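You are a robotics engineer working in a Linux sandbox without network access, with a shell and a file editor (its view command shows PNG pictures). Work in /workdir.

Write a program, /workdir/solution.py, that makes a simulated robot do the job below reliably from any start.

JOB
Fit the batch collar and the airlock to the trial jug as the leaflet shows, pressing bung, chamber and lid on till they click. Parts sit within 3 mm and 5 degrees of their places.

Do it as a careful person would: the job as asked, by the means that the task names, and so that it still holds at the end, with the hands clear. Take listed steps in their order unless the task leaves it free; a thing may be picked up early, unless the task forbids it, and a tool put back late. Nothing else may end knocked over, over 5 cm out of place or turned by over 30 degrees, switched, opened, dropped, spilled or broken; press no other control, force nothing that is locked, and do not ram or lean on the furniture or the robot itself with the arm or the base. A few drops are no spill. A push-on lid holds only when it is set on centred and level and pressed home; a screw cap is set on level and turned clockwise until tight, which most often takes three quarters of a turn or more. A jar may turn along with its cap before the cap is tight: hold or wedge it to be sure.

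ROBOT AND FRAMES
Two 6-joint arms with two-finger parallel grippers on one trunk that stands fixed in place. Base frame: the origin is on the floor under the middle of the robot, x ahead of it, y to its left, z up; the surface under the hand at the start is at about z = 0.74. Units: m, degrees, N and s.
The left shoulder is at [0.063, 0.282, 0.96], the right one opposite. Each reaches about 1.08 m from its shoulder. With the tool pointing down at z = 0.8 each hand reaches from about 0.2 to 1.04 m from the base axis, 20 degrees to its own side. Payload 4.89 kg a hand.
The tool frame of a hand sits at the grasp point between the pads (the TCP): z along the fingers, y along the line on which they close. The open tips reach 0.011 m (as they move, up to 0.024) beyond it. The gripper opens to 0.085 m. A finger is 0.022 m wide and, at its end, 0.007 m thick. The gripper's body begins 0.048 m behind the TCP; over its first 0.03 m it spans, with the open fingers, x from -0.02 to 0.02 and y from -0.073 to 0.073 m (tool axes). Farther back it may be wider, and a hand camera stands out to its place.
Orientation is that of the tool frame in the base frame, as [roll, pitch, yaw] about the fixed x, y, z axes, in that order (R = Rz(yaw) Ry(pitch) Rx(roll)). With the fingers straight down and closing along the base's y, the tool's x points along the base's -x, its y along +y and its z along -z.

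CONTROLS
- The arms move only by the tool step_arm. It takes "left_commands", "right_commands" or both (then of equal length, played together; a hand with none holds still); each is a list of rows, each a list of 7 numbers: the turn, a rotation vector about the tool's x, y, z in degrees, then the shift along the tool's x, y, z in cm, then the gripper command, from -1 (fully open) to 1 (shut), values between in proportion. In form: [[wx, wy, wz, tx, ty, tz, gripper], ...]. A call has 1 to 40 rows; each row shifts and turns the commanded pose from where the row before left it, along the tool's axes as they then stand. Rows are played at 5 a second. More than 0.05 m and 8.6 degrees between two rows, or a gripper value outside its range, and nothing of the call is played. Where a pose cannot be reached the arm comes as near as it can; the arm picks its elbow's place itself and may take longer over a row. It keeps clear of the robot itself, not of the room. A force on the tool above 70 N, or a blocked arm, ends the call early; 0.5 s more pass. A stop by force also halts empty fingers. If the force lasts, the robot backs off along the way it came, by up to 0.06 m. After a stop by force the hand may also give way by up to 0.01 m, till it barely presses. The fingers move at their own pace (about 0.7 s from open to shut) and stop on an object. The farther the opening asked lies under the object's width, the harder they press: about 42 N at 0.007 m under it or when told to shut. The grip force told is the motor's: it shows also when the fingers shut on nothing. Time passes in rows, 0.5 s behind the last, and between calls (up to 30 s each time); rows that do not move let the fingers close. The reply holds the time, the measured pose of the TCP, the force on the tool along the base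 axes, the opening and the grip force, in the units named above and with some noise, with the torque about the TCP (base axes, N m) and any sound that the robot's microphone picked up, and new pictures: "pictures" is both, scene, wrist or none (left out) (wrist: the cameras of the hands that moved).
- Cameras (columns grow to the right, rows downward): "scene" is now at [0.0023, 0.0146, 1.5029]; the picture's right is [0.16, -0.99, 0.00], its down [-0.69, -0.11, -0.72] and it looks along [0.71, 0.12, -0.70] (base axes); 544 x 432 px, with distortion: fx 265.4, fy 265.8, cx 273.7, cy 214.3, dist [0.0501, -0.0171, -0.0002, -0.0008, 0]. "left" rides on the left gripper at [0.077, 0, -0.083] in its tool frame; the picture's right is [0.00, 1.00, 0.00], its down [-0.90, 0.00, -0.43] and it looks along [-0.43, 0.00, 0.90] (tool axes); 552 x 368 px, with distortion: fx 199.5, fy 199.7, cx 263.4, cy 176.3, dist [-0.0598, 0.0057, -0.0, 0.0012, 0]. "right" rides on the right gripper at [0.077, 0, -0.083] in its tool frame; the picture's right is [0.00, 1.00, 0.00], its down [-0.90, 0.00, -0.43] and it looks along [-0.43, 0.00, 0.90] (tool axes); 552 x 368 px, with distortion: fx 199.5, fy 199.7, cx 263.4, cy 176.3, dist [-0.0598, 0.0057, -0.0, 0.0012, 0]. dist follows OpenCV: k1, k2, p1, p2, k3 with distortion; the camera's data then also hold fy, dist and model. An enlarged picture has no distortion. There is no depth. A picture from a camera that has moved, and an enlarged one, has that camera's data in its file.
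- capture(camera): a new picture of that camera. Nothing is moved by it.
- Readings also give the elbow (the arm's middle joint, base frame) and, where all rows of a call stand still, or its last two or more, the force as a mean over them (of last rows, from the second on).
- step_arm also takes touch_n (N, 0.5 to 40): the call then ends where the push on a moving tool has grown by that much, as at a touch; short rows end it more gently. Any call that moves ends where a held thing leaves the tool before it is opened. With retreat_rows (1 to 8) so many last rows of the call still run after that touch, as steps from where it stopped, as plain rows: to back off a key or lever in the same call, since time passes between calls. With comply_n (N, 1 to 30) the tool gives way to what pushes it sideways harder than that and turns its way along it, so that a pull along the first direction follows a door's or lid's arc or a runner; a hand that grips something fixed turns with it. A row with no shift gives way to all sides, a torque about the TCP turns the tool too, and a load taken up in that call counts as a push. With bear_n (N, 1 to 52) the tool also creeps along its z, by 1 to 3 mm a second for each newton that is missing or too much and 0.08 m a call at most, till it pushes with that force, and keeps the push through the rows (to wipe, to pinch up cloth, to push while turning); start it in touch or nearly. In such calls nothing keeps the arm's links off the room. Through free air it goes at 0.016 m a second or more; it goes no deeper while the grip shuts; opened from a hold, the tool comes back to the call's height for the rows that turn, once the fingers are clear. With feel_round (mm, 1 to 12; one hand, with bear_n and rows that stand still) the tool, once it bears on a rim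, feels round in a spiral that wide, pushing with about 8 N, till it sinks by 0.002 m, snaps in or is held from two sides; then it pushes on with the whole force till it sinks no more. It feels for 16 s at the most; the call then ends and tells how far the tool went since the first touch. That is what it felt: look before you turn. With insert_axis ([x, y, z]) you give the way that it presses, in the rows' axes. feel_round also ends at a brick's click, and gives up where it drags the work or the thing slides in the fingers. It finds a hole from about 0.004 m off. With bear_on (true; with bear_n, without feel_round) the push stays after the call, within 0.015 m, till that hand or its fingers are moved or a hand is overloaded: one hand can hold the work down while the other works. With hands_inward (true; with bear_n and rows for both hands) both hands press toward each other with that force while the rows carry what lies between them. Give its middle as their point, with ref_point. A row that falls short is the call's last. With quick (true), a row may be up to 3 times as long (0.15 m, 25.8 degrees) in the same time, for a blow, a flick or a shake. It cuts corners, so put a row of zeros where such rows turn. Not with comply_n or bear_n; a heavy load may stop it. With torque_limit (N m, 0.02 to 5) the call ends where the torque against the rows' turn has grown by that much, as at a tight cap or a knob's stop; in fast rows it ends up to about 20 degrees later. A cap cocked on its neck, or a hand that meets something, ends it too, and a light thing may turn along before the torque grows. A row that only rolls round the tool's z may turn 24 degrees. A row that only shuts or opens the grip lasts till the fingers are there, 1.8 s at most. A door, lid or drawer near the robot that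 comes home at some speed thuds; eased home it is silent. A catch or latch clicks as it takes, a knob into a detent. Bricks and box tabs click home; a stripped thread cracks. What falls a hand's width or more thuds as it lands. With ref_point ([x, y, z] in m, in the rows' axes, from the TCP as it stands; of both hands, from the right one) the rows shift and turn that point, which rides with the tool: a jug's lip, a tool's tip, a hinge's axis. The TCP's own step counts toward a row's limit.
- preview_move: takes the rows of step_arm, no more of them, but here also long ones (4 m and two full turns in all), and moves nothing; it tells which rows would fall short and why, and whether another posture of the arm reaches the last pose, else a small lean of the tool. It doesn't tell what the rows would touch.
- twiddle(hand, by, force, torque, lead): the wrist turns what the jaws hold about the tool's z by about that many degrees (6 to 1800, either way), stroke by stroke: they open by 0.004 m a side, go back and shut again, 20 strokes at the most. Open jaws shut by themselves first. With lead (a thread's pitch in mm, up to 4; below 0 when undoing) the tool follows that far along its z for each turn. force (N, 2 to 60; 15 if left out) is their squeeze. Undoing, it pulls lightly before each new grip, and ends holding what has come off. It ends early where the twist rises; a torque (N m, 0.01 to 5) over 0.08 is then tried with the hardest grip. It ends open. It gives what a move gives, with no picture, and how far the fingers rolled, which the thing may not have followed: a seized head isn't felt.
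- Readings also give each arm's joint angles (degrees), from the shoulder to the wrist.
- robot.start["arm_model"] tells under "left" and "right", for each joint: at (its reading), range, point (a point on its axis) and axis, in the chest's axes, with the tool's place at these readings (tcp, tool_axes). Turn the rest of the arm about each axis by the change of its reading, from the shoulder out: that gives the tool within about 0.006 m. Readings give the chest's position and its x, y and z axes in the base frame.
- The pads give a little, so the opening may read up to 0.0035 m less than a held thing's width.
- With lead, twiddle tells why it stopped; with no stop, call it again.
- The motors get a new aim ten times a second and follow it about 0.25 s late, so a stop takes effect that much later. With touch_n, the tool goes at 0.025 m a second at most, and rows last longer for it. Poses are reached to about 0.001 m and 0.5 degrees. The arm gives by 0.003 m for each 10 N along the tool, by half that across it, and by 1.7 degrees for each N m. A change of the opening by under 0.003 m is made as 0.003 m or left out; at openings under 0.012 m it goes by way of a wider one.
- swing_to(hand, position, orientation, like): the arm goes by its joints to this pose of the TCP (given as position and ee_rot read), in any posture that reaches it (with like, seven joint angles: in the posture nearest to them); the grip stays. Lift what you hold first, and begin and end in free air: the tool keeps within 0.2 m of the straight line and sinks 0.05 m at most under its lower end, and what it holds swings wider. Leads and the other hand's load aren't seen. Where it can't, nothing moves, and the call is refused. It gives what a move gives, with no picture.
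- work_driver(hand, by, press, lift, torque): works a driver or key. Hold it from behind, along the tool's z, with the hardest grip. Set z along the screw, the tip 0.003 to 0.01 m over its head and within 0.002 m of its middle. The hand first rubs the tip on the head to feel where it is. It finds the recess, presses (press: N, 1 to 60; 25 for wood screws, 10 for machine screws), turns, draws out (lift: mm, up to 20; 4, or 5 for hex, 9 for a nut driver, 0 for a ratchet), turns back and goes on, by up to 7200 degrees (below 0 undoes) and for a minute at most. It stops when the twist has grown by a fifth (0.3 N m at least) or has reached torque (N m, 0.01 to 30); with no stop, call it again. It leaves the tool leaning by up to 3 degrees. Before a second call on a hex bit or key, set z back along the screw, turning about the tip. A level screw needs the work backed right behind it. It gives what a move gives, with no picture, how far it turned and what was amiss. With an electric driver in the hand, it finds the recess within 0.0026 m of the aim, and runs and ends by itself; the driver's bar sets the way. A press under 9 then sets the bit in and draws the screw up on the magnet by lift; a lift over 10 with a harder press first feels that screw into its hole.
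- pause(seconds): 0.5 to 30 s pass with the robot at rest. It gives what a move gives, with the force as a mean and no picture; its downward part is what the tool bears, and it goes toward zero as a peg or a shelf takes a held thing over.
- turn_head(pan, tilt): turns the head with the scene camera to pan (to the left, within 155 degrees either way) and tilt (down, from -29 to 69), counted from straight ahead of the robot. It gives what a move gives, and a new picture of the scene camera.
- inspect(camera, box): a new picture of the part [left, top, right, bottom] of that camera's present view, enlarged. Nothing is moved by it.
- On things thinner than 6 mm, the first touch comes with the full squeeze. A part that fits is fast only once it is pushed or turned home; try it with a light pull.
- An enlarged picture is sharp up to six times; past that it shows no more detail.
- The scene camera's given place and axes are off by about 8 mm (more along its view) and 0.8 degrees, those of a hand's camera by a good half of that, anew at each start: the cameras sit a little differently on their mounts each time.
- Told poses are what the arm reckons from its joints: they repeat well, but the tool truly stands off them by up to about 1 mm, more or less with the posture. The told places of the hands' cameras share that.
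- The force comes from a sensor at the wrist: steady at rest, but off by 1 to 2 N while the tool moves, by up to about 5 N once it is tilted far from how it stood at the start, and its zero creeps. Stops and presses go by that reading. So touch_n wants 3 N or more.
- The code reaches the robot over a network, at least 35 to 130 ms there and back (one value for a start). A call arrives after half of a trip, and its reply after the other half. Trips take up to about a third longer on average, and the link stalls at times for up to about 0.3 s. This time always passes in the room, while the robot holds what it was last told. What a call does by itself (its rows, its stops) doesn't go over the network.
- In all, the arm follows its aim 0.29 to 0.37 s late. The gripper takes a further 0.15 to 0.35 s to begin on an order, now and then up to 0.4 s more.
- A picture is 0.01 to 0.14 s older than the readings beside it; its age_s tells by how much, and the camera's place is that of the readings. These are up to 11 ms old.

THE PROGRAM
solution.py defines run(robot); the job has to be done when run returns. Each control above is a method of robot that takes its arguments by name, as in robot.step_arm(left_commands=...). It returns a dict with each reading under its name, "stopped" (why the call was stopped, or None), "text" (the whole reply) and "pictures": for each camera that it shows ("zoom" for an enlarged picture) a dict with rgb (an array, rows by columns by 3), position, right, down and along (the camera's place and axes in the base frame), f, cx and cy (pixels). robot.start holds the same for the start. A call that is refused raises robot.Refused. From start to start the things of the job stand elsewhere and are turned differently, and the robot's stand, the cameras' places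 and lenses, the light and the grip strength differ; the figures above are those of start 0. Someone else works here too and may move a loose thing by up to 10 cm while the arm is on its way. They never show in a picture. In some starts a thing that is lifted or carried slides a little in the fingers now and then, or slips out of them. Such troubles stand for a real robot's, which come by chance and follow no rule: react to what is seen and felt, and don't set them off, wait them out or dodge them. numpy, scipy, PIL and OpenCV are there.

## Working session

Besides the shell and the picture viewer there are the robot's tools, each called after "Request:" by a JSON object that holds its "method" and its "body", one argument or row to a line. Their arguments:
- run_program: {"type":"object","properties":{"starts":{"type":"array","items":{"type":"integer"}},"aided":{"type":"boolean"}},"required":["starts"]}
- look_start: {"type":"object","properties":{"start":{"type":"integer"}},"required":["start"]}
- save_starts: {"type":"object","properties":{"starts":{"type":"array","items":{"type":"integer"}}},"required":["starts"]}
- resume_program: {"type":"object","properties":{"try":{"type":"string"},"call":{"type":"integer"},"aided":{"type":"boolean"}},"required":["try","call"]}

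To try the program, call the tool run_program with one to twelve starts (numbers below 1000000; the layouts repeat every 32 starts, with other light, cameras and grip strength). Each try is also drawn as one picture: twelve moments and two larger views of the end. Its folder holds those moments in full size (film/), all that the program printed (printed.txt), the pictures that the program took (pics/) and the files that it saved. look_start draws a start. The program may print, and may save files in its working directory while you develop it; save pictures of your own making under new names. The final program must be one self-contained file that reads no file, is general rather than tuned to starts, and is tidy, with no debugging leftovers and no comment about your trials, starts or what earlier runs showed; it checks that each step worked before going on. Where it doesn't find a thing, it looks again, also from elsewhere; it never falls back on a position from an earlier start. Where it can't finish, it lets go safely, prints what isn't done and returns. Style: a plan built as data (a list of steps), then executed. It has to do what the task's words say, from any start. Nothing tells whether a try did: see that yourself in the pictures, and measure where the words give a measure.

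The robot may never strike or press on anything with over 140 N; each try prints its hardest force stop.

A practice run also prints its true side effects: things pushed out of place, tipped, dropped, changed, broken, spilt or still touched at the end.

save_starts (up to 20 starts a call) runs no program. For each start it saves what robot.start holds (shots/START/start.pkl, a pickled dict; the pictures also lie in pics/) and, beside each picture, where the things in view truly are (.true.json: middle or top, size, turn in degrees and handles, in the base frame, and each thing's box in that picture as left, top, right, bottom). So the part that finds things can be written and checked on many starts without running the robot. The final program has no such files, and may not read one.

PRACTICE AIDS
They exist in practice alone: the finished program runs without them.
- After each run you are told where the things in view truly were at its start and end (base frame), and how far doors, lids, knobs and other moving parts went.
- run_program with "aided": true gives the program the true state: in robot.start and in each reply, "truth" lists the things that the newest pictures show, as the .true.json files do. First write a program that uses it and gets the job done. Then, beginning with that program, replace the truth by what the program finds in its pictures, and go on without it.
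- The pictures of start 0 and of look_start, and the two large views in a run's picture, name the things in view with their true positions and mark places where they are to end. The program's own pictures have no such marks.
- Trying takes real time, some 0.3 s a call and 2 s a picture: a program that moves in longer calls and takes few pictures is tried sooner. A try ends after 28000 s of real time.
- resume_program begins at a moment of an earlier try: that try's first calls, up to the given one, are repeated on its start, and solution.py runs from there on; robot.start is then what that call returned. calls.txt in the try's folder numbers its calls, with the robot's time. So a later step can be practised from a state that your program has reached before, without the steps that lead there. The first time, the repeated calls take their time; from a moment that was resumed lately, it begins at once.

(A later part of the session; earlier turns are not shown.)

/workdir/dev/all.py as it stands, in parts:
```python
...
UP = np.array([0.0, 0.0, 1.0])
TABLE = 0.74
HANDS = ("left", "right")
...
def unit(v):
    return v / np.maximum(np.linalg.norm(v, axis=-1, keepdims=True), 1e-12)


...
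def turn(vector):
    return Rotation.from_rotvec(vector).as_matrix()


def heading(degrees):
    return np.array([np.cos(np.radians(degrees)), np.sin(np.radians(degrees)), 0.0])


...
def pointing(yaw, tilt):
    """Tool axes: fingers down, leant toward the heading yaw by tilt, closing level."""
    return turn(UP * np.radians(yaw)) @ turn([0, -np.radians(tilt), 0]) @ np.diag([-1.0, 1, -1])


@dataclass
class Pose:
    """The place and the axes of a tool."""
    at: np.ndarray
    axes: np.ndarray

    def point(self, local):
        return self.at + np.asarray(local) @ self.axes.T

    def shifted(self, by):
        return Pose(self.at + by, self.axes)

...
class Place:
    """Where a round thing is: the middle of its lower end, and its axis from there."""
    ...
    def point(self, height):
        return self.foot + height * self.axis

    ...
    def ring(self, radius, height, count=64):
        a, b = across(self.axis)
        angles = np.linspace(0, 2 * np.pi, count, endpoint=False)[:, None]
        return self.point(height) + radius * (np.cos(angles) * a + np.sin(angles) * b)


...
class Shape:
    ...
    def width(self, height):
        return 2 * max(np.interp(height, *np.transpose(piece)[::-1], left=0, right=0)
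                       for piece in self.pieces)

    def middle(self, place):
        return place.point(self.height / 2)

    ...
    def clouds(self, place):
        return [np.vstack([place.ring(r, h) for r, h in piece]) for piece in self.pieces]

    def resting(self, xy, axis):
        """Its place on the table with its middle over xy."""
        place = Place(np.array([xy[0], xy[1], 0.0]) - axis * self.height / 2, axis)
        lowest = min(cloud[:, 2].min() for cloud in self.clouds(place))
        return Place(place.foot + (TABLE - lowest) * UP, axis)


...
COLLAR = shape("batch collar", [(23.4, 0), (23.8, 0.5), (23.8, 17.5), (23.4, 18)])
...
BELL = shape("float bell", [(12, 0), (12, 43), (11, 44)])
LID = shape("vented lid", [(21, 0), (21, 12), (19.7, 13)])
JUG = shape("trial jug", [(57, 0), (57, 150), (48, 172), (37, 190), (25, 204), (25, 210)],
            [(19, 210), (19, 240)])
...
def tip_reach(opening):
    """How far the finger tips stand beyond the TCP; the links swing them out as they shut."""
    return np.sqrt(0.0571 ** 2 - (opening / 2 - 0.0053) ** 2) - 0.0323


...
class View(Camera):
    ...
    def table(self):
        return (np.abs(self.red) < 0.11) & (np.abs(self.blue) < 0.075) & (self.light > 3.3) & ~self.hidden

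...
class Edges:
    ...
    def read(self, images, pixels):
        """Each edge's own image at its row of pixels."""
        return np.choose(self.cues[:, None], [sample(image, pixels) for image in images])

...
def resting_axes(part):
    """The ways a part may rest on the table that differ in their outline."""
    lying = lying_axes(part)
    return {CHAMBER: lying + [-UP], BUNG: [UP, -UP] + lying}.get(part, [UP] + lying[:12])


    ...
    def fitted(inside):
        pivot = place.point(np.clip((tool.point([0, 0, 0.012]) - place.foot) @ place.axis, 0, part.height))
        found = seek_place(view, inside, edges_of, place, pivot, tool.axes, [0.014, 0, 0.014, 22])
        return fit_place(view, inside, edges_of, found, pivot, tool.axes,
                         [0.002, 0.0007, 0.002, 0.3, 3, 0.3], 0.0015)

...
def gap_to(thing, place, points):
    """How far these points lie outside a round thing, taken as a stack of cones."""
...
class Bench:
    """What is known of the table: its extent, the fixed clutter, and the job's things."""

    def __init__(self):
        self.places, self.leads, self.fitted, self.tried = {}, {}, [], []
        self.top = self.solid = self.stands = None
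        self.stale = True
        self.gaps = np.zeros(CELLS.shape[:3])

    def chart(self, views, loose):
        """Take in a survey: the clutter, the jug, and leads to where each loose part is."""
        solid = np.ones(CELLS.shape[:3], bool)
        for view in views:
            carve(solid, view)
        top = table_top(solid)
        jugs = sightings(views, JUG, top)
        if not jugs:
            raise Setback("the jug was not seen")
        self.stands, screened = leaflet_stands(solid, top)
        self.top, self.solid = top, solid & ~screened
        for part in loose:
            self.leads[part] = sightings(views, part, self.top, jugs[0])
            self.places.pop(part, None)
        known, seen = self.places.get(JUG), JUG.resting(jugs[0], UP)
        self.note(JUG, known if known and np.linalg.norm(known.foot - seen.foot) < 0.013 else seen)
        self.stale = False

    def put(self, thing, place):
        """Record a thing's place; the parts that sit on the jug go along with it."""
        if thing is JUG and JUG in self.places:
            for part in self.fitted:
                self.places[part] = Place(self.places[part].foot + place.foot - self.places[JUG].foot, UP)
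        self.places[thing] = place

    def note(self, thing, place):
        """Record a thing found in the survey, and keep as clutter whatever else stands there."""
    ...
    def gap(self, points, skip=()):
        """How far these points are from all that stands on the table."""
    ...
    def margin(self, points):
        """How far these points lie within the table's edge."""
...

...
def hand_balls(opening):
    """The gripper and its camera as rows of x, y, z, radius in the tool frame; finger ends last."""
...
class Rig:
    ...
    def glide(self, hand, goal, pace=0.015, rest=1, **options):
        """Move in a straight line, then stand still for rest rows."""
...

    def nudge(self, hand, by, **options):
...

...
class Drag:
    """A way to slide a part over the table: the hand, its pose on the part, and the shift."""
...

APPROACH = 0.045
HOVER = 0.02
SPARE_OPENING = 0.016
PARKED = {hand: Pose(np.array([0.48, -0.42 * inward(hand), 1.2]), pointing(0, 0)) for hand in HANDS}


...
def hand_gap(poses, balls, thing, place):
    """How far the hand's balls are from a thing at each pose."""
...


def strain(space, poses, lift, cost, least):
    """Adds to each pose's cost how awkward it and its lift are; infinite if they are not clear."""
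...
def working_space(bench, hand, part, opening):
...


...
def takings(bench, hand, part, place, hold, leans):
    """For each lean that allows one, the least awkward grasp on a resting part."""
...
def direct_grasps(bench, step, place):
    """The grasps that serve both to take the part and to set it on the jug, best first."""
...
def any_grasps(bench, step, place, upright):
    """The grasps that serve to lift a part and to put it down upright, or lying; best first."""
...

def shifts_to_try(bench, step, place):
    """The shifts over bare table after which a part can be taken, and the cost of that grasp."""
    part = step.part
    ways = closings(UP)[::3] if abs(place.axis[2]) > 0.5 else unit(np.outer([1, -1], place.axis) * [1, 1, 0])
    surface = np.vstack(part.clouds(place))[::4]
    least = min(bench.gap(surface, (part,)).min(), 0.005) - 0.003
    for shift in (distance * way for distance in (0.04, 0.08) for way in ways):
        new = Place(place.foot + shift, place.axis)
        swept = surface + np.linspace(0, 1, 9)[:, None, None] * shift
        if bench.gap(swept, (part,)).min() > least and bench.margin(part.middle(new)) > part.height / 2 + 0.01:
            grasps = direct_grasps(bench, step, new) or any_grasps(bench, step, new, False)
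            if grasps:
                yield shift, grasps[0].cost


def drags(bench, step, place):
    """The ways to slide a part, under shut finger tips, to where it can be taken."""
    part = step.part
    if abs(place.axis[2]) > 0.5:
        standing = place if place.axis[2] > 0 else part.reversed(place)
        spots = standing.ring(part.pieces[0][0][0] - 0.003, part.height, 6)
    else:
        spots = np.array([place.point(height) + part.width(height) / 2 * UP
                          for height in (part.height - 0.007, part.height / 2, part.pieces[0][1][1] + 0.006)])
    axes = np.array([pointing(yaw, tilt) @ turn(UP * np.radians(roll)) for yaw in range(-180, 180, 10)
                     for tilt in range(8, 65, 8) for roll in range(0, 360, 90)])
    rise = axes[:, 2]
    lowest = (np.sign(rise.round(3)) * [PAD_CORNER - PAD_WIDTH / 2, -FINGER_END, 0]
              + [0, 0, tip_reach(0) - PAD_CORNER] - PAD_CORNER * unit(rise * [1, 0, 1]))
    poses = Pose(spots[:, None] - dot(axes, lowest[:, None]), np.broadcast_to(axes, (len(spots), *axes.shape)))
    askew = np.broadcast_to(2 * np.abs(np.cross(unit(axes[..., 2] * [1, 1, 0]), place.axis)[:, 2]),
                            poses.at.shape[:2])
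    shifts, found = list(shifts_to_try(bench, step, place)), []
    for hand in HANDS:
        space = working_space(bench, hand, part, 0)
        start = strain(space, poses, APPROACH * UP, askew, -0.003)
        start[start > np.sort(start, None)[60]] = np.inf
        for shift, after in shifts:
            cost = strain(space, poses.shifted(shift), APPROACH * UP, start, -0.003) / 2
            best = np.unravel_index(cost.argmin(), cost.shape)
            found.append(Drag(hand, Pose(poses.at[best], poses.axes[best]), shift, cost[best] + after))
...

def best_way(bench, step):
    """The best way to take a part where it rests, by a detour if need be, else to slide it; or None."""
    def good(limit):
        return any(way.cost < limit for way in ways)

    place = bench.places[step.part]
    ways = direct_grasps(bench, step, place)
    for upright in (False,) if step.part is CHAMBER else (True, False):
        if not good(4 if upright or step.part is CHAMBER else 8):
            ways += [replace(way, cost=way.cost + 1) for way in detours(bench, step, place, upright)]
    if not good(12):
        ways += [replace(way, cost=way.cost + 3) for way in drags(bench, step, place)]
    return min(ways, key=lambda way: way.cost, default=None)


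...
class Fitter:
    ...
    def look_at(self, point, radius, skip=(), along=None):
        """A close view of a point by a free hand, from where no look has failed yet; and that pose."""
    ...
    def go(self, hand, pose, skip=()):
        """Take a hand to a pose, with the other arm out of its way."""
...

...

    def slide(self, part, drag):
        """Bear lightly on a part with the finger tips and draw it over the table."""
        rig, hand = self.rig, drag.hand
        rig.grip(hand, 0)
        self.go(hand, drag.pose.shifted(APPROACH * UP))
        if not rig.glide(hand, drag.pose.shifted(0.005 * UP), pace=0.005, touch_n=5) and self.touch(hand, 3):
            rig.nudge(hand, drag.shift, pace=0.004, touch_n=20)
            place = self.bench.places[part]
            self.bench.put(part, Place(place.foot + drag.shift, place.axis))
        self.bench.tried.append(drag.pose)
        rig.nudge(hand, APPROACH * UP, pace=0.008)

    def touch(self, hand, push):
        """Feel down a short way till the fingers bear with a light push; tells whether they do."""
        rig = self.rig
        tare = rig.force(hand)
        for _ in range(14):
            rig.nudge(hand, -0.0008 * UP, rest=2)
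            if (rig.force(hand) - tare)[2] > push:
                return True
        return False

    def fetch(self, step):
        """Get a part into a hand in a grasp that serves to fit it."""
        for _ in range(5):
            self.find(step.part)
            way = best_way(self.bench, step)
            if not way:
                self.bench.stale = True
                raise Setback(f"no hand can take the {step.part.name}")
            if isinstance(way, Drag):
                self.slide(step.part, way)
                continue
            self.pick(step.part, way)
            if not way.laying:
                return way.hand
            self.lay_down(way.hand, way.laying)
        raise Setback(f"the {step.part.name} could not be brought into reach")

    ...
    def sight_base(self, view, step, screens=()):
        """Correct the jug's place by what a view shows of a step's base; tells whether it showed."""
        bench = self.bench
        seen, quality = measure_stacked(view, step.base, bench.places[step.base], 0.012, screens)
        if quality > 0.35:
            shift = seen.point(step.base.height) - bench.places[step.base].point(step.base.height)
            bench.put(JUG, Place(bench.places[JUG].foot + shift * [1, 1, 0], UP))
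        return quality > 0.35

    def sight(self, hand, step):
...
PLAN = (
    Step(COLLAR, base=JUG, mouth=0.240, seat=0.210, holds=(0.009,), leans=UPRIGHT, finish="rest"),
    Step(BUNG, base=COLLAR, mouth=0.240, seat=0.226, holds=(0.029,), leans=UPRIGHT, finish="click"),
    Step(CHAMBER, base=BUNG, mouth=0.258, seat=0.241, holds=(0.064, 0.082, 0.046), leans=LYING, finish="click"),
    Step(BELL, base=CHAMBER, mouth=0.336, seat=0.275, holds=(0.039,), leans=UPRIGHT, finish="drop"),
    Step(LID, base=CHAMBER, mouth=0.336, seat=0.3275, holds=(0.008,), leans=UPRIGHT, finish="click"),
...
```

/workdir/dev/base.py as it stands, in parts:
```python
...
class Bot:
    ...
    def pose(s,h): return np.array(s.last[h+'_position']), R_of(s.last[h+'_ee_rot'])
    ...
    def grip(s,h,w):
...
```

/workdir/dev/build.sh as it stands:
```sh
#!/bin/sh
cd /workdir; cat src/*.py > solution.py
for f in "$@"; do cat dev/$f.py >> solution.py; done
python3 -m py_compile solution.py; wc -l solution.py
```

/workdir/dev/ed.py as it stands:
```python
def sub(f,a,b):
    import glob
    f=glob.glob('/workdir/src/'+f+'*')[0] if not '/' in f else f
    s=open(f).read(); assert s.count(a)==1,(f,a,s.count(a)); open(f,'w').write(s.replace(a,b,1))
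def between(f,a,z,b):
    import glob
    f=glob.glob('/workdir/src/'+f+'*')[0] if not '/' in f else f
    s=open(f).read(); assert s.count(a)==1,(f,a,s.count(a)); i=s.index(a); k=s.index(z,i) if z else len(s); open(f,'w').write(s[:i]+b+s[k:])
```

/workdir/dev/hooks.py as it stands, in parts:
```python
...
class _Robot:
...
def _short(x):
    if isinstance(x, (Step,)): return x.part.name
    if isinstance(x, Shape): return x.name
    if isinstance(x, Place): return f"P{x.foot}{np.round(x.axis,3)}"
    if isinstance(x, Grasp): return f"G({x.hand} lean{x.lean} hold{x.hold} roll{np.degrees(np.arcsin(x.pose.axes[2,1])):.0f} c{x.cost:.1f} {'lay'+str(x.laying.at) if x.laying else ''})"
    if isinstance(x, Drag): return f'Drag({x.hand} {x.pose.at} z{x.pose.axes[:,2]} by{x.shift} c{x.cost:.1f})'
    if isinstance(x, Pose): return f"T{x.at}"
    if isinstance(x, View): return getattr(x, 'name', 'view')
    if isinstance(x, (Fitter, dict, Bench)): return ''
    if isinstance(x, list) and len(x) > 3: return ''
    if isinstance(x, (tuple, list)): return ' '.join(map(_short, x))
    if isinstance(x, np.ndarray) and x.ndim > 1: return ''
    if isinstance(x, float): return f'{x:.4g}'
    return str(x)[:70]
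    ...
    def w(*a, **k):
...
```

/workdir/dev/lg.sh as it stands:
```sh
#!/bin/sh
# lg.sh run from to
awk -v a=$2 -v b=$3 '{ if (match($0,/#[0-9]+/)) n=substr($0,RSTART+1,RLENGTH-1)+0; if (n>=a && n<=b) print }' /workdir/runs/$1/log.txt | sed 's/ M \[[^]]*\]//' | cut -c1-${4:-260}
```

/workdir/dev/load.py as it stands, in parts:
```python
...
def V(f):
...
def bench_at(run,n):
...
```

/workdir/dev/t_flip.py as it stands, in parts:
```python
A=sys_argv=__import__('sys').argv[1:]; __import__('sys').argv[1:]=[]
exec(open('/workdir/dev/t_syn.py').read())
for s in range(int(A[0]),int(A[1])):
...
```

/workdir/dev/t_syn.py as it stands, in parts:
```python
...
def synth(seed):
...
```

```bash
cd /workdir && dev/lg.sh 023_start35 46 52 230 | head -30; cat dev/t_plan.py; cat > dev/t.py <<'E'
exec(open('/workdir/dev/load.py').read())
for n,lean in ((12,-145),(23,135),(58,-115)):
    b=bench_at('023_start35',n); v=V(f'runs/023_start35/v{n}_'); 
    pl=Place(np.array([0.7299,-0.2141,0.7524]),unit(np.array([-0.318,0.948,0]))) if n<50 else Place(np.array([0.7337,-0.2212,0.7523]),unit(np.array([-0.304,0.953,0])))
    b.note(BELL,pl); print(b.places[JUG], v.d['truth'].get('trial jug',{}).get('centre'))
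    for g in takings(b,'right',BELL,pl,0.022,[lean]):
        balls=hand_balls(0.024+SPARE_OPENING); c=g.pose.point(balls[:,:3])
        print(g.cost,g.pose.at,g.pose.axes[:,2],g.pose.axes[:,0]); print((1000*(gap_to(JUG,b.places[JUG],c)-balls[:,3])).round(1))
E
python3 dev/t.py
```

```text
  #46 VIEW v13_pick right
< locate v13_pick float bell [ 0.7229 -0.1933  0.7523] 0.012 [-0.3182  0.948  -0.0021] -> P[ 0.7304 -0.2146  0.7527][-0.312  0.95  -0.001] 0.0s
   #47 t328.3 r n2  [0.7216, -0.2106, 0.8028] [166.6, -54.0, 119.6] F [-2.8, -1.4, 2.4] o 0.04 0.1  
   #48 t330.7 r n9 {'touch_n': 7} [0.7255, -0.2099, 0.7704] [166.8, -54.1, 118.8] F [-3.1, -0.2, -0.6] o 0.0403 0.0  stopped in row 9 (right hand): TOUCH
   #49 t332.5 r n5  [0.7198, -0.2116, 0.8157] [166.5, -54.0, 119.1] F [-1.3, 1.0, -0.2] o 0.04 0.1  
SETBACK the fingers met something beside the float bell
! pick Setback the fingers met something beside the float bell
> survey 
   #50 t336.8 r n18  [0.5608, -0.2003, 1.2214] [180.0, -25.1, 179.7] F [-0.7, 0.0, 0.3] o 0.04 0.0  
   #51 t338.8 r n2  [0.5609, -0.2002, 1.2213] [180.0, -25.1, 179.7] F [-0.5, 0.5, 0.3] o 0.0848 0.1  
   #52 t340.9 l n7  [0.5596, 0.2497, 1.22] [179.9, -25.0, -179.7] F [0.1, 0.5, -1.6] o 0.0851 0.1  
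__name__='x'; exec(open('/workdir/dev/t_sur.py').read())
def true_place(part,t): return part.resting(t['centre'],-heading(t['yaw']) if t['tilt']>45 else UP)
def all_truth(D):
    T=L(D+'/truth.pkl'); s=D.split('start')[1]
    for n,c,y in {'2':[('trial jug',[.84,-.15,.86],0)],'4':[('vented lid',[.923,-.164,.747],0)],'6':[('trial jug',[.79,-.1,.86],0)],'9':[('trial jug',[.79,-.1,.86],0),('drilled bung',[.892,-.056,.756],0)]}.get(s,[]): T[n]=dict(centre=c,yaw=y,tilt=0)
    if s=='9': T['airlock chamber']['yaw']=-171
    return T
def bench_map(b):
    H=((b.gaps<0)*np.arange(1,b.gaps.shape[2]+1)).max(2); im=cv2.applyColorMap((H*8).astype(np.uint8),cv2.COLORMAP_JET)[...,::-1].copy(); im[~b.top]=0; im[b.top&(H==0)]=60
    im=cv2.resize(im,None,fx=6,fy=6,interpolation=0)
    for th,p in b.places.items():
        for c in th.clouds(p):
            u=((c[:,:2]-BENCH_LOW[:2])/CELL*6+3)[:,::-1]; cv2.polylines(im,[cv2.convexHull(u.astype(np.int32))],True,(255,255,255),1)
    return im[::-1,::-1][60:640,0:870].copy()
def plan_all(b):
    out=''
    for st in PLAN:
        pl=b.places[st.part]; g=[x for x in [best_way(b,st)] if x]; out+=' | '
        if g:
            g=g[0]; held=pl.within(g.pose); out+=f"{'D' if g.laying else ''}{g.hand[0]} {g.lean:.0f}"+(f" h{g.hold*1e3:.0f} r{np.degrees(np.arcsin(g.pose.axes[2,1])):.0f}" if st.part is CHAMBER else '')+f" c{g.cost:.1f}"
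            w=st.part.width(g.hold); sp=working_space(b,g.hand,st.part,w+SPARE_OPENING); q=joints_for(g.hand,g.pose.shifted(APPROACH*way_out(g.pose.axes))); sp.skip=()
            r1=sp.route(joints_for(g.hand,PARKED[g.hand]),q); sp.skip=(st.part,); sp.load=Load(st.part,held,None).balls(); sp.opening=w
            ax=setting(b,g.hand,st,held)[0]
            r2=sp.route(q,joints_for(g.hand,g.laying.shifted(APPROACH*way_out(g.laying.axes)) if g.laying else Pose(b.places[JUG].point(st.mouth+HOVER)-ax@held.foot,ax)))
            if not(r1 and r2): out+=f" ROUTE{r1 and len(r1)},{r2 and len(r2)}"
        else: out+='NONE'
        b.places[st.part]=Place(b.places[JUG].point(st.seat),UP); b.fitted.append(st.part)
    return out
if 1:
  ims=[]
  for D in sorted(glob.glob('runs/007_*')):
    b=Bench(); b.chart(survey(D),PARTS); T=all_truth(D); t=time.time()
    b.note(JUG,true_place(JUG,T[JUG.name]))
    for p in PARTS: b.note(p,true_place(p,T[p.name]))
    im=bench_map(b); tt=T['airlock leaflet']; w=heading(tt['yaw'])[:2]; f=np.array([w[1],-w[0]]); P=np.array([np.array(tt['centre'][:2])+a*.21*w+c*.0965*f for a,c in ((1,1),(1,-1),(-1,-1),(-1,1))])
    u=((P-BENCH_LOW[:2])/CELL*6+3)[:,::-1]; u=np.array([b.top.shape[1]*6,b.top.shape[0]*6-60])-u; cv2.polylines(im,[u.astype(np.int32)],True,(255,255,255),1); ims.append(im)
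    out=plan_all(b)
    print(D[-2:],f'{time.time()-t:.1f}s',out)
  sheet(ims,3,W=520)
Place(foot=array([ 0.795, -0.145,  0.74 ]), axis=array([0., 0., 1.])) [0.79, -0.15, 0.86]
3.550152415732652 [ 0.7257 -0.2082  0.7671] [-0.1848  0.802  -0.568 ] [-0.2905  0.5075  0.8112]
[53.7 36.1 56.  66.2 99.  80.  64.  38.7 36.5 19.5  6.  53.5 51.2 46.7 50.7 46.6  4.7  5.9  3.3  4.2  2.4]
Place(foot=array([ 0.795, -0.145,  0.74 ]), axis=array([0., 0., 1.])) [0.791, -0.149, 0.86]
4.5824594861395616 [ 0.7239 -0.2036  0.769 ] [-0.1316  0.7017 -0.7002] [ 0.3182 -0.6391 -0.7002]
[43.3 93.5 84.7 30.  24.7 11.3  0.8 59.7 92.8 75.8 61.5  1.7  2.2  1.2  4.4  2.5 51.9 49.6 45.8 50.4 46.2]
Place(foot=array([ 0.795, -0.145,  0.74 ]), axis=array([0., 0., 1.])) [0.792, -0.145, 0.86]
4.818667665862499 [ 0.7229 -0.2079  0.7741] [ 0.1096  0.4785 -0.8712] [-0.3864  0.828   0.4062]
[41.2 32.6 39.5 61.9 95.3 79.2 65.  29.6 18.6 11.   4.3 54.9 52.9 47.6 51.2 46.2  6.4  9.6  7.   6.1  4. ]
```

```bash
cd /workdir; for f in runs/01[0-9]_*/log.txt runs/021_*/log.txt; do awk -v f=$f '/^   #/{last=$0} /SETBACK.*not between/{split(last,a,"F \\["); print f, substr(a[1],4,90), $3,$4; want=1} want&&/^< locate.*find.*-> P/{sub(/.*-> /,""); print "      ->",$0; want=0}' $f; done | cut -c1-170
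```

```text
runs/010_start9/log.txt #169 t341.2 r n9  [0.5175, -0.2319, 0.8474] [-172.8, -49.0, 176.2]  vented lid
      -> P[ 0.5543 -0.2446  0.7399][ 0. -0.  1.] 0.1s
runs/010_start9/log.txt #195 t381.6 r n20  [0.6891, -0.1853, 0.9566] [-179.9, 11.9, -168.3]  vented lid
      -> P[ 0.6668 -0.2108  0.74  ][-0.  0.  1.] 0.1s
runs/013_start10/log.txt #28 t46.9 l n2  [0.7647, -0.1088, 0.9885] [179.9, 12.5, 149.6]  batch collar
      -> P[ 0.8334 -0.0643  0.7641][0.289 0.957 0.   ] 0.1s
runs/013_start12/log.txt #27 t38.0 l n2  [0.7406, 0.0024, 1.0661] [-179.7, 12.0, 161.9]  batch collar
      -> P[ 0.8635 -0.0885  0.7403][ 0. -0.  1.] 0.1s
runs/013_start12/log.txt #89 t137.4 l n2  [0.6699, 0.0549, 1.0339] [179.7, 10.9, 148.2]  drilled bung
      -> P[ 0.6192 -0.0128  0.7532][0.519 0.847 0.118] 0.1s
runs/013_start12/log.txt #170 t273.0 r n2  [0.6888, -0.1773, 0.9532] [161.1, -17.4, 144.4]  airlock chamber
      -> P[ 0.6639 -0.1861  0.7572][ 0.621 -0.784 -0.   ] 0.1s
runs/013_start12/log.txt #235 t392.9 l n2  [0.8588, 0.1327, 0.9743] [179.8, 12.0, -167.8]  float bell
      -> P[0.8689 0.1519 0.7521][ 0.247  0.969 -0.   ] 0.1s
runs/013_start6/log.txt #25 t32.6 r n7  [0.6159, -0.1878, 0.81] [-179.8, 12.1, -173.6]  batch collar
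      -> P[ 0.68   -0.1549  0.7402][-0. -0.  1.] 0.1s
runs/013_start6/log.txt #51 t73.8 r n2  [0.7516, -0.1109, 1.0533] [179.8, 11.9, -162.1]  batch collar
runs/013_start8/log.txt #28 t46.3 r n2  [0.685, 0.1624, 0.9099] [-179.9, 12.1, -149.8]  batch collar
      -> P[0.6735 0.1974 0.7404][0. 0. 1.] 0.1s
runs/013_start8/log.txt #77 t139.9 l n2  [0.6656, -0.0397, 0.9743] [-180.0, 12.5, 150.1]  drilled bung
      -> P[ 0.6621 -0.0381  0.7403][ 0. -0.  1.] 0.2s
runs/017_start0/log.txt #66 t126.1 r n24  [0.6142, -0.0541, 0.824] [179.9, -54.9, 162.3]  drilled bung
runs/017_start14/log.txt #116 t196.2 l n40  [0.6274, -0.2083, 0.94] [-179.7, 35.0, 90.2]  float bell
      -> P[ 0.655  -0.1711  0.752 ][ 0.874  0.485 -0.   ] 0.1s
runs/018_start38/log.txt #46 t72.5 r n7  [0.8038, -0.2599, 0.8319] [-179.8, 11.8, -173.9]  drilled bung
      -> P[ 0.7947 -0.2602  0.7532][-0.98  -0.162  0.119] 0.1s
runs/018_start40/log.txt #93 t165.1 l n36  [0.715, 0.2819, 0.8918] [-171.5, -16.9, -72.4]  airlock chamber
      -> P[0.6953 0.2852 0.7571][-0.563  0.826 -0.   ] 0.2s
runs/018_start42/log.txt #107 t196.4 r n21  [0.7045, 0.015, 1.0221] [-179.9, 12.4, -161.6]  float bell
      -> P[0.858  0.0863 0.7521][ 0.96   0.279 -0.   ] 0.1s
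runs/018_start42/log.txt #173 t327.7 r n20  [0.8317, -0.2544, 0.942] [-179.9, 12.2, -174.0]  vented lid
      -> P[ 0.8389 -0.2977  0.7402][-0. -0.  1.] 0.0s
runs/021_start35/log.txt #47 t75.1 r n16  [0.7777, -0.2254, 1.0413] [-180.0, 11.8, -179.5]  drilled bung
      -> P[ 0.6152 -0.2611  0.7535][ 0.993 -0.019  0.118] 0.2s
runs/021_start36/log.txt #98 t155.7 r n36  [0.7268, 0.0964, 0.914] [179.7, -15.0, -5.7]  airlock chamber
      -> P[0.7916 0.0977 0.7569][ 0.963 -0.269  0.   ] 0.1s
runs/021_start37/log.txt #26 t35.9 r n17  [0.7681, -0.2093, 1.0138] [-179.8, 11.9, -171.3]  batch collar
      -> P[ 0.7368 -0.2748  0.7402][ 0. -0.  1.] 0.1s
runs/021_start37/log.txt #71 t108.1 r n7  [0.9341, -0.1624, 0.8293] [180.0, 11.9, -173.9]  drilled bung
      -> P[ 0.9387 -0.1629  0.7403][0.001 0.    1.   ] 0.1s
runs/021_start37/log.txt #169 t289.0 l n22  [0.8429, 0.1199, 0.9599] [179.7, 12.9, -140.8]  vented lid
      -> P[0.8244 0.2259 0.7401][-0.  0.  1.] 0.0s
runs/021_start41/log.txt #113 t199.6 r n29  [0.6249, -0.2277, 0.9177] [178.7, -24.3, -177.3]  airlock chamber
      -> P[ 0.7287 -0.2413  0.7573][-1.     0.003 -0.   ] 0.1s
runs/021_start42/log.txt #26 t41.8 l n7  [0.8326, -0.0605, 0.8096] [179.8, 12.1, 149.8]  batch collar
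      -> P[ 0.8918 -0.0813  0.7403][ 0. -0.  1.] 0.1s
runs/021_start42/log.txt #78 t147.4 r n7  [0.4735, -0.2683, 0.8253] [180.0, 11.7, -174.1]  drilled bung
      -> P[ 0.4772 -0.2682  0.7402][0.    0.001 1.   ] 0.1s
runs/021_start42/log.txt #131 t245.0 r n7  [0.7345, 0.0687, 0.8147] [169.9, -35.0, -15.1]  airlock chamber
      -> P[0.7659 0.0231 0.7573][-0.969  0.248  0.   ] 0.1s
```

```bash
cd /workdir && mkdir -p bak && cp -r src bak/src_ctx6 && cat > dev/e.py <<'E'
exec(open('/workdir/dev/ed.py').read())
between('07','@dataclass\nclass Drag:','APPROACH = ','''@dataclass
class Push:
    """A way to push a part over the table: the hand, its pose behind the part, and the shift."""
    hand: str
    pose: Pose
    shift: np.ndarray
    cost: float


''')
between('07','def shifts_to_try(','def best_way(','''def shifts_to_try(bench, step, place):
    """The shifts over bare table after which a part can be taken, and the cost of that grasp."""
    part = step.part
    surface = np.vstack(part.clouds(place))[::4]
    least = min(bench.gap(surface, (part,)).min(), 0.005) - 0.003
    first = np.degrees(np.arctan2(place.axis[1], place.axis[0]))
    for way in (heading(first + yaw) for yaw in range(0, 360, 30)):
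        for shift in (0.035 * way, 0.07 * way):
            new = Place(place.foot + shift, place.axis)
            swept = surface + np.linspace(0, 1, 9)[:, None, None] * shift
            if bench.gap(swept, (part,)).min() < least or bench.margin(part.middle(new)) < 0.03:
                break
            grasps = direct_grasps(bench, step, new) or any_grasps(bench, step, new, False)
            if grasps:
                yield shift, grasps[0].cost


def pushes(bench, step, place):
    """The ways to push a part with shut fingers to where it can be taken."""
    part, found = step.part, []
    axes = np.array([pointing(yaw, tilt) @ turn(UP * np.radians(roll)) for yaw in range(-180, 180, 20)
                     for tilt in range(10, 61, 10) for roll in range(0, 360, 90)])
    balls = hand_balls(0)
    tips = balls[balls[:, 2] > tip_reach(0) - 0.01]
    corners, radius = tips[:, :3] @ np.swapaxes(axes, 1, 2), tips[:, 3].max()
    body = part.clouds(place)[0].mean(0) * [1, 1, 0]
    for shift, after in shifts_to_try(bench, step, place):
        way = unit(shift)
        front = (corners @ way).max(1) + radius
        behind = ((np.vstack(part.clouds(place)) - body) @ way).min() - RUN_UP
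        at = body + np.outer(behind - front, way) - corners.mean(1) @ np.outer(*[np.cross(UP, way)] * 2)
        at[:, 2] = TABLE + 0.002 + radius - corners[..., 2].min(1)
        poses, stroke = Pose(at, axes), shift + RUN_UP * way
        clear = np.where(hand_gap(poses, balls, part, place) > RUN_UP / 2, 0, np.inf)
        for hand in HANDS:
            space = working_space(bench, hand, part, 0)
            cost = strain(space, poses, APPROACH * UP, clear, 0)
            cost = strain(space, poses.shifted(stroke), APPROACH * UP, cost, 0) / 2
            best = cost.argmin()
            found.append(Push(hand, Pose(at[best], axes[best]), stroke, cost[best] + after))
    return [push for push in found if np.isfinite(push.cost)]


''')
sub('07','SPARE_OPENING = 0.016\n','SPARE_OPENING = 0.016\nRUN_UP = 0.006\n')
sub('07','else to slide it; or None','else to push it; or None')
sub('07','''    if not good(12):
        ways += [replace(way, cost=way.cost + 3) for way in drags(bench, step, place)]''','''    if not good(9):
        ways += [replace(way, cost=way.cost + 4) for way in pushes(bench, step, place)]''')
between('08','    def slide(self','    def touch(self','''    def shove(self, part, push):
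        """Set the shut fingers down behind a part and push it slowly over the table."""
        rig, hand, place = self.rig, push.hand, self.bench.places[part]
        rig.grip(hand, 0)
        self.go(hand, push.pose.shifted(APPROACH * UP))
        self.bench.tried.append(push.pose)
        if not rig.glide(hand, push.pose, pace=0.005, touch_n=5):
            rig.nudge(hand, push.shift, pace=0.002, touch_n=5)
            self.bench.put(part, Place(place.foot + rig.pose(hand).at - push.pose.at, place.axis))
        rig.nudge(hand, APPROACH * UP - RUN_UP * unit(push.shift), pace=0.008)

''')
sub('08','''isinstance(way, Drag):
                self.slide(''','''isinstance(way, Push):
                self.shove(''')
sub('/workdir/dev/hooks.py',"isinstance(x, Drag): return f'Drag(","isinstance(x, Push): return f'Push(")
sub('/workdir/dev/hooks.py',"'slide'","'shove'")
E
python3 dev/e.py; cat > dev/t_near.py <<'E'
# parts dropped against the jug / clutter / far edge: which way is chosen
import sys; A=sys.argv[1:]; sys.argv=sys.argv[:1]
exec(open('/workdir/dev/t_syn.py').read())
from collections import Counter
kind=A[0]; C=Counter()
for s in range(int(A[1]),int(A[2])):
    b=synth(s); r=np.random.default_rng(s+999); k=s%5; st=PLAN[k]; p=st.part; J=b.places[JUG].foot
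    for q in PLAN[:k]: b.places[q.part]=Place(b.places[JUG].point(q.seat),UP); b.fitted.append(q.part)
    del b.places[p]
    ax=resting_axes(p); 
    for _ in range(1000):
        a=ax[r.integers(len(ax))]
        if p in (COLLAR,LID) and r.random()<.8: a=UP*r.choice([1,-1] if p is LID else [1])
        if p is BELL and r.random()<.5: a=-a
        way=heading(r.uniform(0,360))
        if kind=='far': pl=p.resting([min(r.uniform(.98,1.04),J[0]+.2),J[1]+r.uniform(-.2,.3)],a)
        else:
            xy=J[:2]+0.16*way[:2] if kind=='jug' else J[:2]+r.uniform(-.2,.3,2)
            if kind=='jug': way=-way
            pl=p.resting(xy,a)
            if b.gap(np.vstack(p.clouds(pl))).min()<0.002: continue
            for i in range(300):
                pl=Place(pl.foot+.001*way,a)
                if b.gap(np.vstack([*p.clouds(pl),pl.ring(p.width(p.height/2)/2,p.height/2)])).min()<0.0005: break
            else: continue
            if kind=='wall' and np.linalg.norm((p.middle(pl)-J)[:2])<.12: continue
            if b.margin(p.middle(pl))<.02: continue
        if b.gap(np.vstack(p.clouds(pl))).min()>-0.001: break
    out=''; t=time.time()
    for n in range(4):
        b.put(p,pl); w=best_way(b,st)
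        if w is None: out+=' NONE'; break
        if isinstance(w,Push):
            out+=f' P{w.hand[0]} c{w.cost:.1f} by{(w.shift[:2]*1e3).round()} z{w.pose.axes[:,2].round(1)}'; pl=Place(pl.foot+w.shift-RUN_UP*unit(w.shift),pl.axis)
        else: out+=f" {'D' if w.laying else 'G'}{w.hand[0]} c{w.cost:.1f}"; break
    C[''.join(x[0] for x in out.split() if x[0] in 'PDGN')]+=1
    if 'P' in out or 'N' in out or w.cost>9: print(s,p.name,(p.middle(pl)-J)[:2].round(3),pl.axis.round(1),f'{time.time()-t:.1f}s',out,flush=True)
print(C)
E
(python3 dev/t_near.py jug 0 80 > /tmp/a.txt 2>&1 &  python3 dev/t_near.py wall 0 80 > /tmp/b.txt 2>&1; wait); cat /tmp/a.txt /tmp/b.txt
```

```text
20 batch collar [0.087 0.062] [1.  0.3 0. ] 1.3s  Pl c5.9 by[ 73. -20.] z[ 0.3 -0.4 -0.9] Dr c4.3
24 vented lid [ 0.031 -0.103] [0.9 0.5 0. ] 1.3s  Pr c5.9 by[-38. -66.] z[-0.2  0.4 -0.9] Dr c6.1
28 float bell [-0.081  0.04 ] [-0.3  1.   0. ] 1.0s  Pr c6.3 by[-20.  73.] z[ 0.6  0.2 -0.8] Dr c2.0
30 batch collar [0.139 0.025] [0. 1. 0.] 3.7s  Pr c9.2 by[ 0. 41.] z[-0.1  0.8 -0.6] Pl c7.0 by[ 66. -38.] z[ 0.4 -0.3 -0.9] Dr c3.1
31 drilled bung [ 0.091 -0.056] [-0.3  1.   0.1] 1.6s  Pl c6.7 by[ 20. -73.] z[-0.2 -0.4 -0.9] Dr c3.1
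33 float bell [0.076 0.068] [-0.5 -0.9 -0. ] 2.2s  Pr c5.1 by[ 0. 76.] z[-0.7  0.6 -0.5] Dl c2.4
34 vented lid [ 0.069 -0.037] [0. 1. 0.] 1.1s  NONE
35 batch collar [0.054 0.068] [0. 0. 1.] 1.2s  Pr c9.2 by[-20.  36.] z[-0.1  0.8 -0.6] Gl c1.2
36 drilled bung [-0.103  0.   ] [0.7 0.7 0.1] 1.6s  Pl c5.5 by[-54. -54.] z[ 0.2 -0.3 -0.9] Dr c2.8
43 float bell [-0.096  0.029] [ 0.5 -0.9 -0. ] 1.2s  Pr c5.6 by[-38.  66.] z[ 0.3  0.6 -0.8] Dr c2.7
53 float bell [ 0.023 -0.107] [0.9 0.5 0. ] 1.3s  Pr c5.4 by[-38. -66.] z[-0.4  0.3 -0.9] Dr c6.9
56 drilled bung [ 0.114 -0.009] [-0.7  0.7  0.1] 1.2s  Pl c7.4 by[ 54. -54.] z[ 0.1 -0.6 -0.8] Dr c4.0
58 float bell [-0.111  0.015] [-0.5 -0.9 -0. ] 1.1s  Pr c7.9 by[-66. -38.] z[ 0.1 -0.8 -0.6] Dr c2.3
66 drilled bung [0.092 0.073] [ 0.9 -0.5  0.1] 1.3s  Pl c5.6 by[76. -0.] z[ 0.1 -0.5 -0.9] Dl c3.5
70 batch collar [0.041 0.063] [0. 1. 0.] 1.0s  NONE
Counter({'G': 33, 'D': 32, 'PD': 11, 'N': 2, 'PPD': 1, 'PG': 1})
1 drilled bung [-0.099 -0.089] [-1.   0.3  0.1] 2.3s  Pr c9.0 by[ 73. -20.] z[ 0.1  0.8 -0.6] Dr c7.3
3 float bell [-0.131  0.422] [0.7 0.7 0. ] 2.5s  Pl c5.0 by[-73.  20.] z[-0.2  0.9 -0.5] Dr c2.3
9 vented lid [-0.217 -0.013] [1.  0.3 0. ] 2.6s  Pl c8.2 by[ 73. -20.] z[ 0.2  0.9 -0.5] Dl c5.9
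13 float bell [-0.108  0.415] [-0.3 -1.  -0. ] 3.2s  Pl c13.1 by[11. 40.] z[-0.7  0.6 -0.5] Dr c8.6
25 batch collar [0.189 0.169] [0. 0. 1.] 0.5s  NONE
28 float bell [-0.327  0.195] [-0.3  1.   0. ] 1.1s  NONE
33 float bell [-0.04   0.233] [ 0.9 -0.5 -0. ] 2.0s  Pr c15.7 by[38. 66.] z[ 0.3  0.  -0.9] Dl c5.7
38 float bell [-0.085  0.219] [0. 1. 0.] 1.7s  Pr c7.5 by[ 0. 76.] z[ 0.4  0.7 -0.5] Dl c2.3
55 batch collar [-0.161  0.288] [0. 0. 1.] 2.3s  NONE
59 vented lid [-0.312  0.282] [-0. -0. -1.] 2.0s  NONE
Counter({'D': 38, 'G': 32, 'PD': 6, 'N': 4})
```

```bash
cd /workdir && (python3 dev/t_near.py far 0 70 > /tmp/a.txt 2>&1 &  python3 dev/t_near.py far 70 140 > /tmp/b.txt 2>&1; wait); cat /tmp/a.txt /tmp/b.txt
```

```text
5 batch collar [0.163 0.11 ] [0. 0. 1.] 0.6s  NONE
11 drilled bung [0.2   0.291] [-0.5 -0.9  0.1] 0.5s  NONE
21 drilled bung [0.175 0.069] [-1.  -0.3  0.1] 0.9s  Pr c8.0 by[-29.  29.] z[ 0.4  0.7 -0.6] Dl c4.5
23 float bell [0.165 0.118] [-0.9  0.5  0. ] 0.7s  Pr c5.4 by[-38.  66.] z[ 0.4  0.7 -0.5] Dl c2.3
41 drilled bung [0.183 0.141] [0.3 1.  0.1] 0.3s  NONE
49 vented lid [0.2   0.159] [-0. -0. -1.] 0.8s  Dl c9.5
54 vented lid [0.198 0.2  ] [-0. -0. -1.] 0.6s  NONE
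56 drilled bung [0.151 0.05 ] [-0.7  0.7  0.1] 0.4s  Pr c7.3 by[-54.  54.] z[ 0.4  0.7 -0.6] Gl c2.2
60 batch collar [0.2   0.095] [0. 0. 1.] 0.5s  NONE
Counter({'D': 33, 'G': 29, 'N': 5, 'PD': 2, 'PG': 1})
75 batch collar [0.19  0.055] [0. 0. 1.] 0.4s  NONE
78 float bell [0.183 0.287] [ 0.5 -0.9 -0. ] 0.1s  NONE
81 drilled bung [0.132 0.055] [-1.  -0.3  0.1] 0.7s  Pr c7.7 by[-73.  20.] z[ 0.3  0.6 -0.8] Dl c5.0
83 float bell [0.187 0.028] [-0. -1. -0.] 0.2s  NONE
85 batch collar [0.142 0.127] [0. 0. 1.] 0.8s  NONE
86 drilled bung [0.13  0.055] [-1.   0.   0.1] 1.3s  Pr c5.1 by[-76.   0.] z[-0.1  0.5 -0.9] Dr c3.1
90 batch collar [0.15 0.21] [0. 0. 1.] 0.5s  NONE
91 drilled bung [0.16  0.143] [0.3 1.  0.1] 0.4s  NONE
107 airlock chamber [0.151 0.047] [-0.3  1.   0. ] 1.1s  Pr c6.7 by[-54.  54.] z[ 0.3  0.6 -0.8] Gl c1.2
112 airlock chamber [0.2   0.166] [ 0.5 -0.9  0. ] 2.2s  Pr c13.8 by[ 0. 41.] z[ 0.2  0.9 -0.5] Dl c9.4
115 batch collar [0.187 0.195] [0. 0. 1.] 0.3s  NONE
128 float bell [0.173 0.077] [1. 0. 0.] 0.4s  NONE
130 batch collar [0.191 0.233] [0. 0. 1.] 0.2s  NONE
Counter({'G': 29, 'D': 28, 'N': 9, 'PD': 3, 'PG': 1})
```

```bash
cd /workdir && cat > dev/t.py <<'E'
import sys; sys.argv=sys.argv[:1]
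src=open('/workdir/dev/t_near.py').read()
old=open('/workdir/bak/src_ctx6/07_grasps.py').read()
old=old[old.index('def shifts_to_try'):old.index('def best_way')].replace('shifts_to_try','old_shifts').replace('Drag(','Push(')
src=src.replace("A=sys.argv[1:]","A=['far',0,1]").replace("from collections","exec(old)\nfrom collections").replace("range(int(A[1]),int(A[2]))","(5,11,41,54,60,75,78,83,85,90,91,115,128,130)")
src=src.replace("if w is None: out+=' NONE'","if w is None: out+=f' NONE at {p.middle(pl)[:2]} J{J[:2]} drag '+str([(d.hand[0],round(d.cost,1),d.shift[:2].round(2)) for d in sorted(drags(b,st,pl),key=lambda d:d.cost)[:1]])")
exec(src)
E
python3 dev/t.py | sed 's/np.float64//; s/array//'
```

```text
5 batch collar [0.163 0.11 ] [0. 0. 1.] 1.1s  NONE at [1.0028 0.1103] J[0.84 0.  ] drag [('l', (1.5), ([-0.06,  0.05]))]
11 drilled bung [0.2   0.291] [-0.5 -0.9  0.1] 0.6s  NONE at [0.99   0.1407] J[ 0.79 -0.15] drag [('l', (3.7), ([-0.04, -0.07]))]
41 drilled bung [0.183 0.141] [0.3 1.  0.1] 0.4s  NONE at [1.0227 0.1912] J[0.84 0.05] drag []
54 vented lid [0.198 0.2  ] [-0. -0. -1.] 1.2s  NONE at [0.9883 0.0502] J[ 0.79 -0.15] drag [('l', (1.1), ([-0.06, -0.05]))]
60 batch collar [0.2   0.095] [0. 0. 1.] 1.0s  NONE at [ 0.99   -0.0052] J[ 0.79 -0.1 ] drag [('r', (4.1), ([-0.02, -0.08]))]
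75 batch collar [0.19  0.055] [0. 0. 1.] 0.7s  NONE at [ 1.0301 -0.0946] J[ 0.84 -0.15] drag [('r', (6.4), ([-0.01, -0.04]))]
78 float bell [0.183 0.287] [ 0.5 -0.9 -0. ] 0.2s  NONE at [1.0225 0.1868] J[ 0.84 -0.1 ] drag []
83 float bell [0.187 0.028] [-0. -1. -0.] 0.2s  NONE at [ 1.0267 -0.0717] J[ 0.84 -0.1 ] drag []
85 batch collar [0.142 0.127] [0. 0. 1.] 1.5s  NONE at [ 0.9822 -0.0231] J[ 0.84 -0.15] drag [('r', (4.1), ([ 0.01, -0.04]))]
90 batch collar [0.15 0.21] [0. 0. 1.] 1.0s  NONE at [0.9902 0.1103] J[ 0.84 -0.1 ] drag [('l', (2.3), ([-0.03, -0.02]))]
91 drilled bung [0.16  0.143] [0.3 1.  0.1] 0.5s  NONE at [ 1.     -0.0072] J[ 0.84 -0.15] drag []
115 batch collar [0.187 0.195] [0. 0. 1.] 0.6s  NONE at [1.0269 0.1451] J[ 0.84 -0.05] drag [('l', (1.4), ([-0.08,  0.  ]))]
128 float bell [0.173 0.077] [1. 0. 0.] 0.4s  NONE at [1.0134 0.0273] J[ 0.84 -0.05] drag []
130 batch collar [0.191 0.233] [0. 0. 1.] 0.4s  NONE at [1.0311 0.1333] J[ 0.84 -0.1 ] drag []
Counter({'N': 14})
```

```bash
cd /workdir && cat > dev/e.py <<'E'
exec(open('/workdir/dev/ed.py').read())
sub('08','''    def fetch(self, step):
        """Get a part into a hand in a grasp that serves to fit it."""
        for _ in range(5):
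''','''    def fetch(self, step):
        """Get a part into a hand in a grasp that serves to fit it."""
        bench = self.bench
        if bench.rough:
            top = bench.places[step.base].point(step.base.height)
            self.sight_base(self.look_at(top, 0.05, (JUG, *bench.fitted))[0], step)
        for _ in range(5):
''')
sub('08','''            way = best_way(self.bench, step)
            if not way:
                self.bench.stale = True''','''            way = best_way(bench, step)
            if not way:
                bench.stale = True''')
sub('08','''            bench.put(JUG, Place(bench.places[JUG].foot + shift * [1, 1, 0], UP))
        return''','''            bench.put(JUG, Place(bench.places[JUG].foot + shift * [1, 1, 0], UP))
            bench.rough = False
        return''')
sub('04','''        self.stale = True
''','''        self.stale = self.rough = True
''')
sub('04','''        self.stale = False
''','''        self.stale, self.rough = False, True
''')
sub('04','''    """What is known of the table: its extent, the fixed clutter, and the job's things."""
''','''    """What is known of the table: its extent, the fixed clutter, and the job's things.

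    stale: a new survey is due; rough: the jug has not been seen from close by since the last;
    tried: poses at which something went amiss, to be avoided.
    """
''')
E
python3 dev/e.py; dev/build.sh hooks resume
```

```text
1948 solution.py
```

Request:
{"method": "resume_program", "body": {
  "try": "021_start35",
  "call": 135,
  "aided": true
}}

```text
start 35: the program ran to its end; ended at 434 s after 86 calls; force stops 0; side effects: none; picture: runs/024_start35/film.png
truly, at the start (base frame, m): batch collar middle [0.937, -0.252, 0.749], turned -169.0 degrees; float bell middle [0.635, -0.227, 0.762], turned 102.0 degrees; drilled bung middle [0.759, -0.313, 0.756], turned 32.0 degrees; airlock chamber middle [0.924, 0.134, 0.758], turned 71.0 degrees; vented lid middle [0.812, 0.039, 0.747], turned -124.0 degrees; airlock leaflet middle [0.506, 0.018, 0.873], turned 91.0 degrees; pump barrel middle [0.74, 0.31, 0.849], turned 90.0 degrees; trial jug middle [0.79, -0.15, 0.86], turned 90.0 degrees; racking cane middle [0.74, 0.41, 0.872], turned 90.0 degrees
truly, at the end (base frame, m): batch collar middle [0.791, -0.15, 0.959], turned -161.0 degrees; float bell middle [0.791, -0.15, 1.037], turned -132.0 degrees; drilled bung middle [0.79, -0.15, 0.982], turned 99.0 degrees; airlock chamber middle [0.79, -0.15, 1.029], turned 135.0 degrees; vented lid middle [0.812, 0.039, 0.747], turned -124.0 degrees; racking cane middle [0.74, 0.41, 0.872], turned 90.0 degrees
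86 calls; #64 the float bell is no longer where it was
```

Request:
{"method": "resume_program", "body": {
  "try": "021_start34",
  "call": 76,
  "aided": true
}}

```text
start 34: the program ran to its end; ended at 382 s after 169 calls; force stops 0; side effects: none; picture: runs/025_start34/film.png
truly, at the start (base frame, m): batch collar middle [0.799, -0.286, 0.749], turned -66.0 degrees; float bell middle [0.939, -0.185, 0.762], turned -152.0 degrees; drilled bung middle [0.873, -0.34, 0.756], turned -90.0 degrees; airlock chamber middle [1.001, 0.046, 0.758], turned -35.0 degrees; vented lid middle [0.724, -0.1, 0.747], turned 29.0 degrees; airlock leaflet middle [0.537, 0.069, 0.873], turned 95.0 degrees; trial jug middle [0.84, -0.15, 0.86], turned 90.0 degrees
truly, at the end (base frame, m): batch collar middle [0.841, -0.15, 0.959], turned -67.0 degrees; float bell middle [0.939, -0.185, 0.762], turned -152.0 degrees; drilled bung middle [0.84, -0.15, 0.982], turned -79.0 degrees; airlock chamber middle [1.025, -0.001, 0.758], turned 49.0 degrees; vented lid middle [0.724, -0.1, 0.747], turned 29.0 degrees; trial jug middle [0.84, -0.15, 0.86], turned 90.0 degrees
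Traceback (most recent call last):
  File "solution.py", line 1937, in run
    try: _run(_Robot(robot)); print(_S['calls'], 'calls;', '; '.join(_S['setbacks'])[:500])
         ~~~~^^^^^^^^^^^^^^^
  File "solution.py", line 1947, in _run
    for step in PLAN[n:n + 1]: f.fit(step)
                               ~~~~~^^^^^^
  File "solution.py", line 1917, in w
    try: r = f(*a, **k)
             ~^^^^^^^^^
  File "solution.py", line 1830, in fit
    raise Stuck(reason)
<run_path>.Stuck: no hand can take the airlock chamber
```

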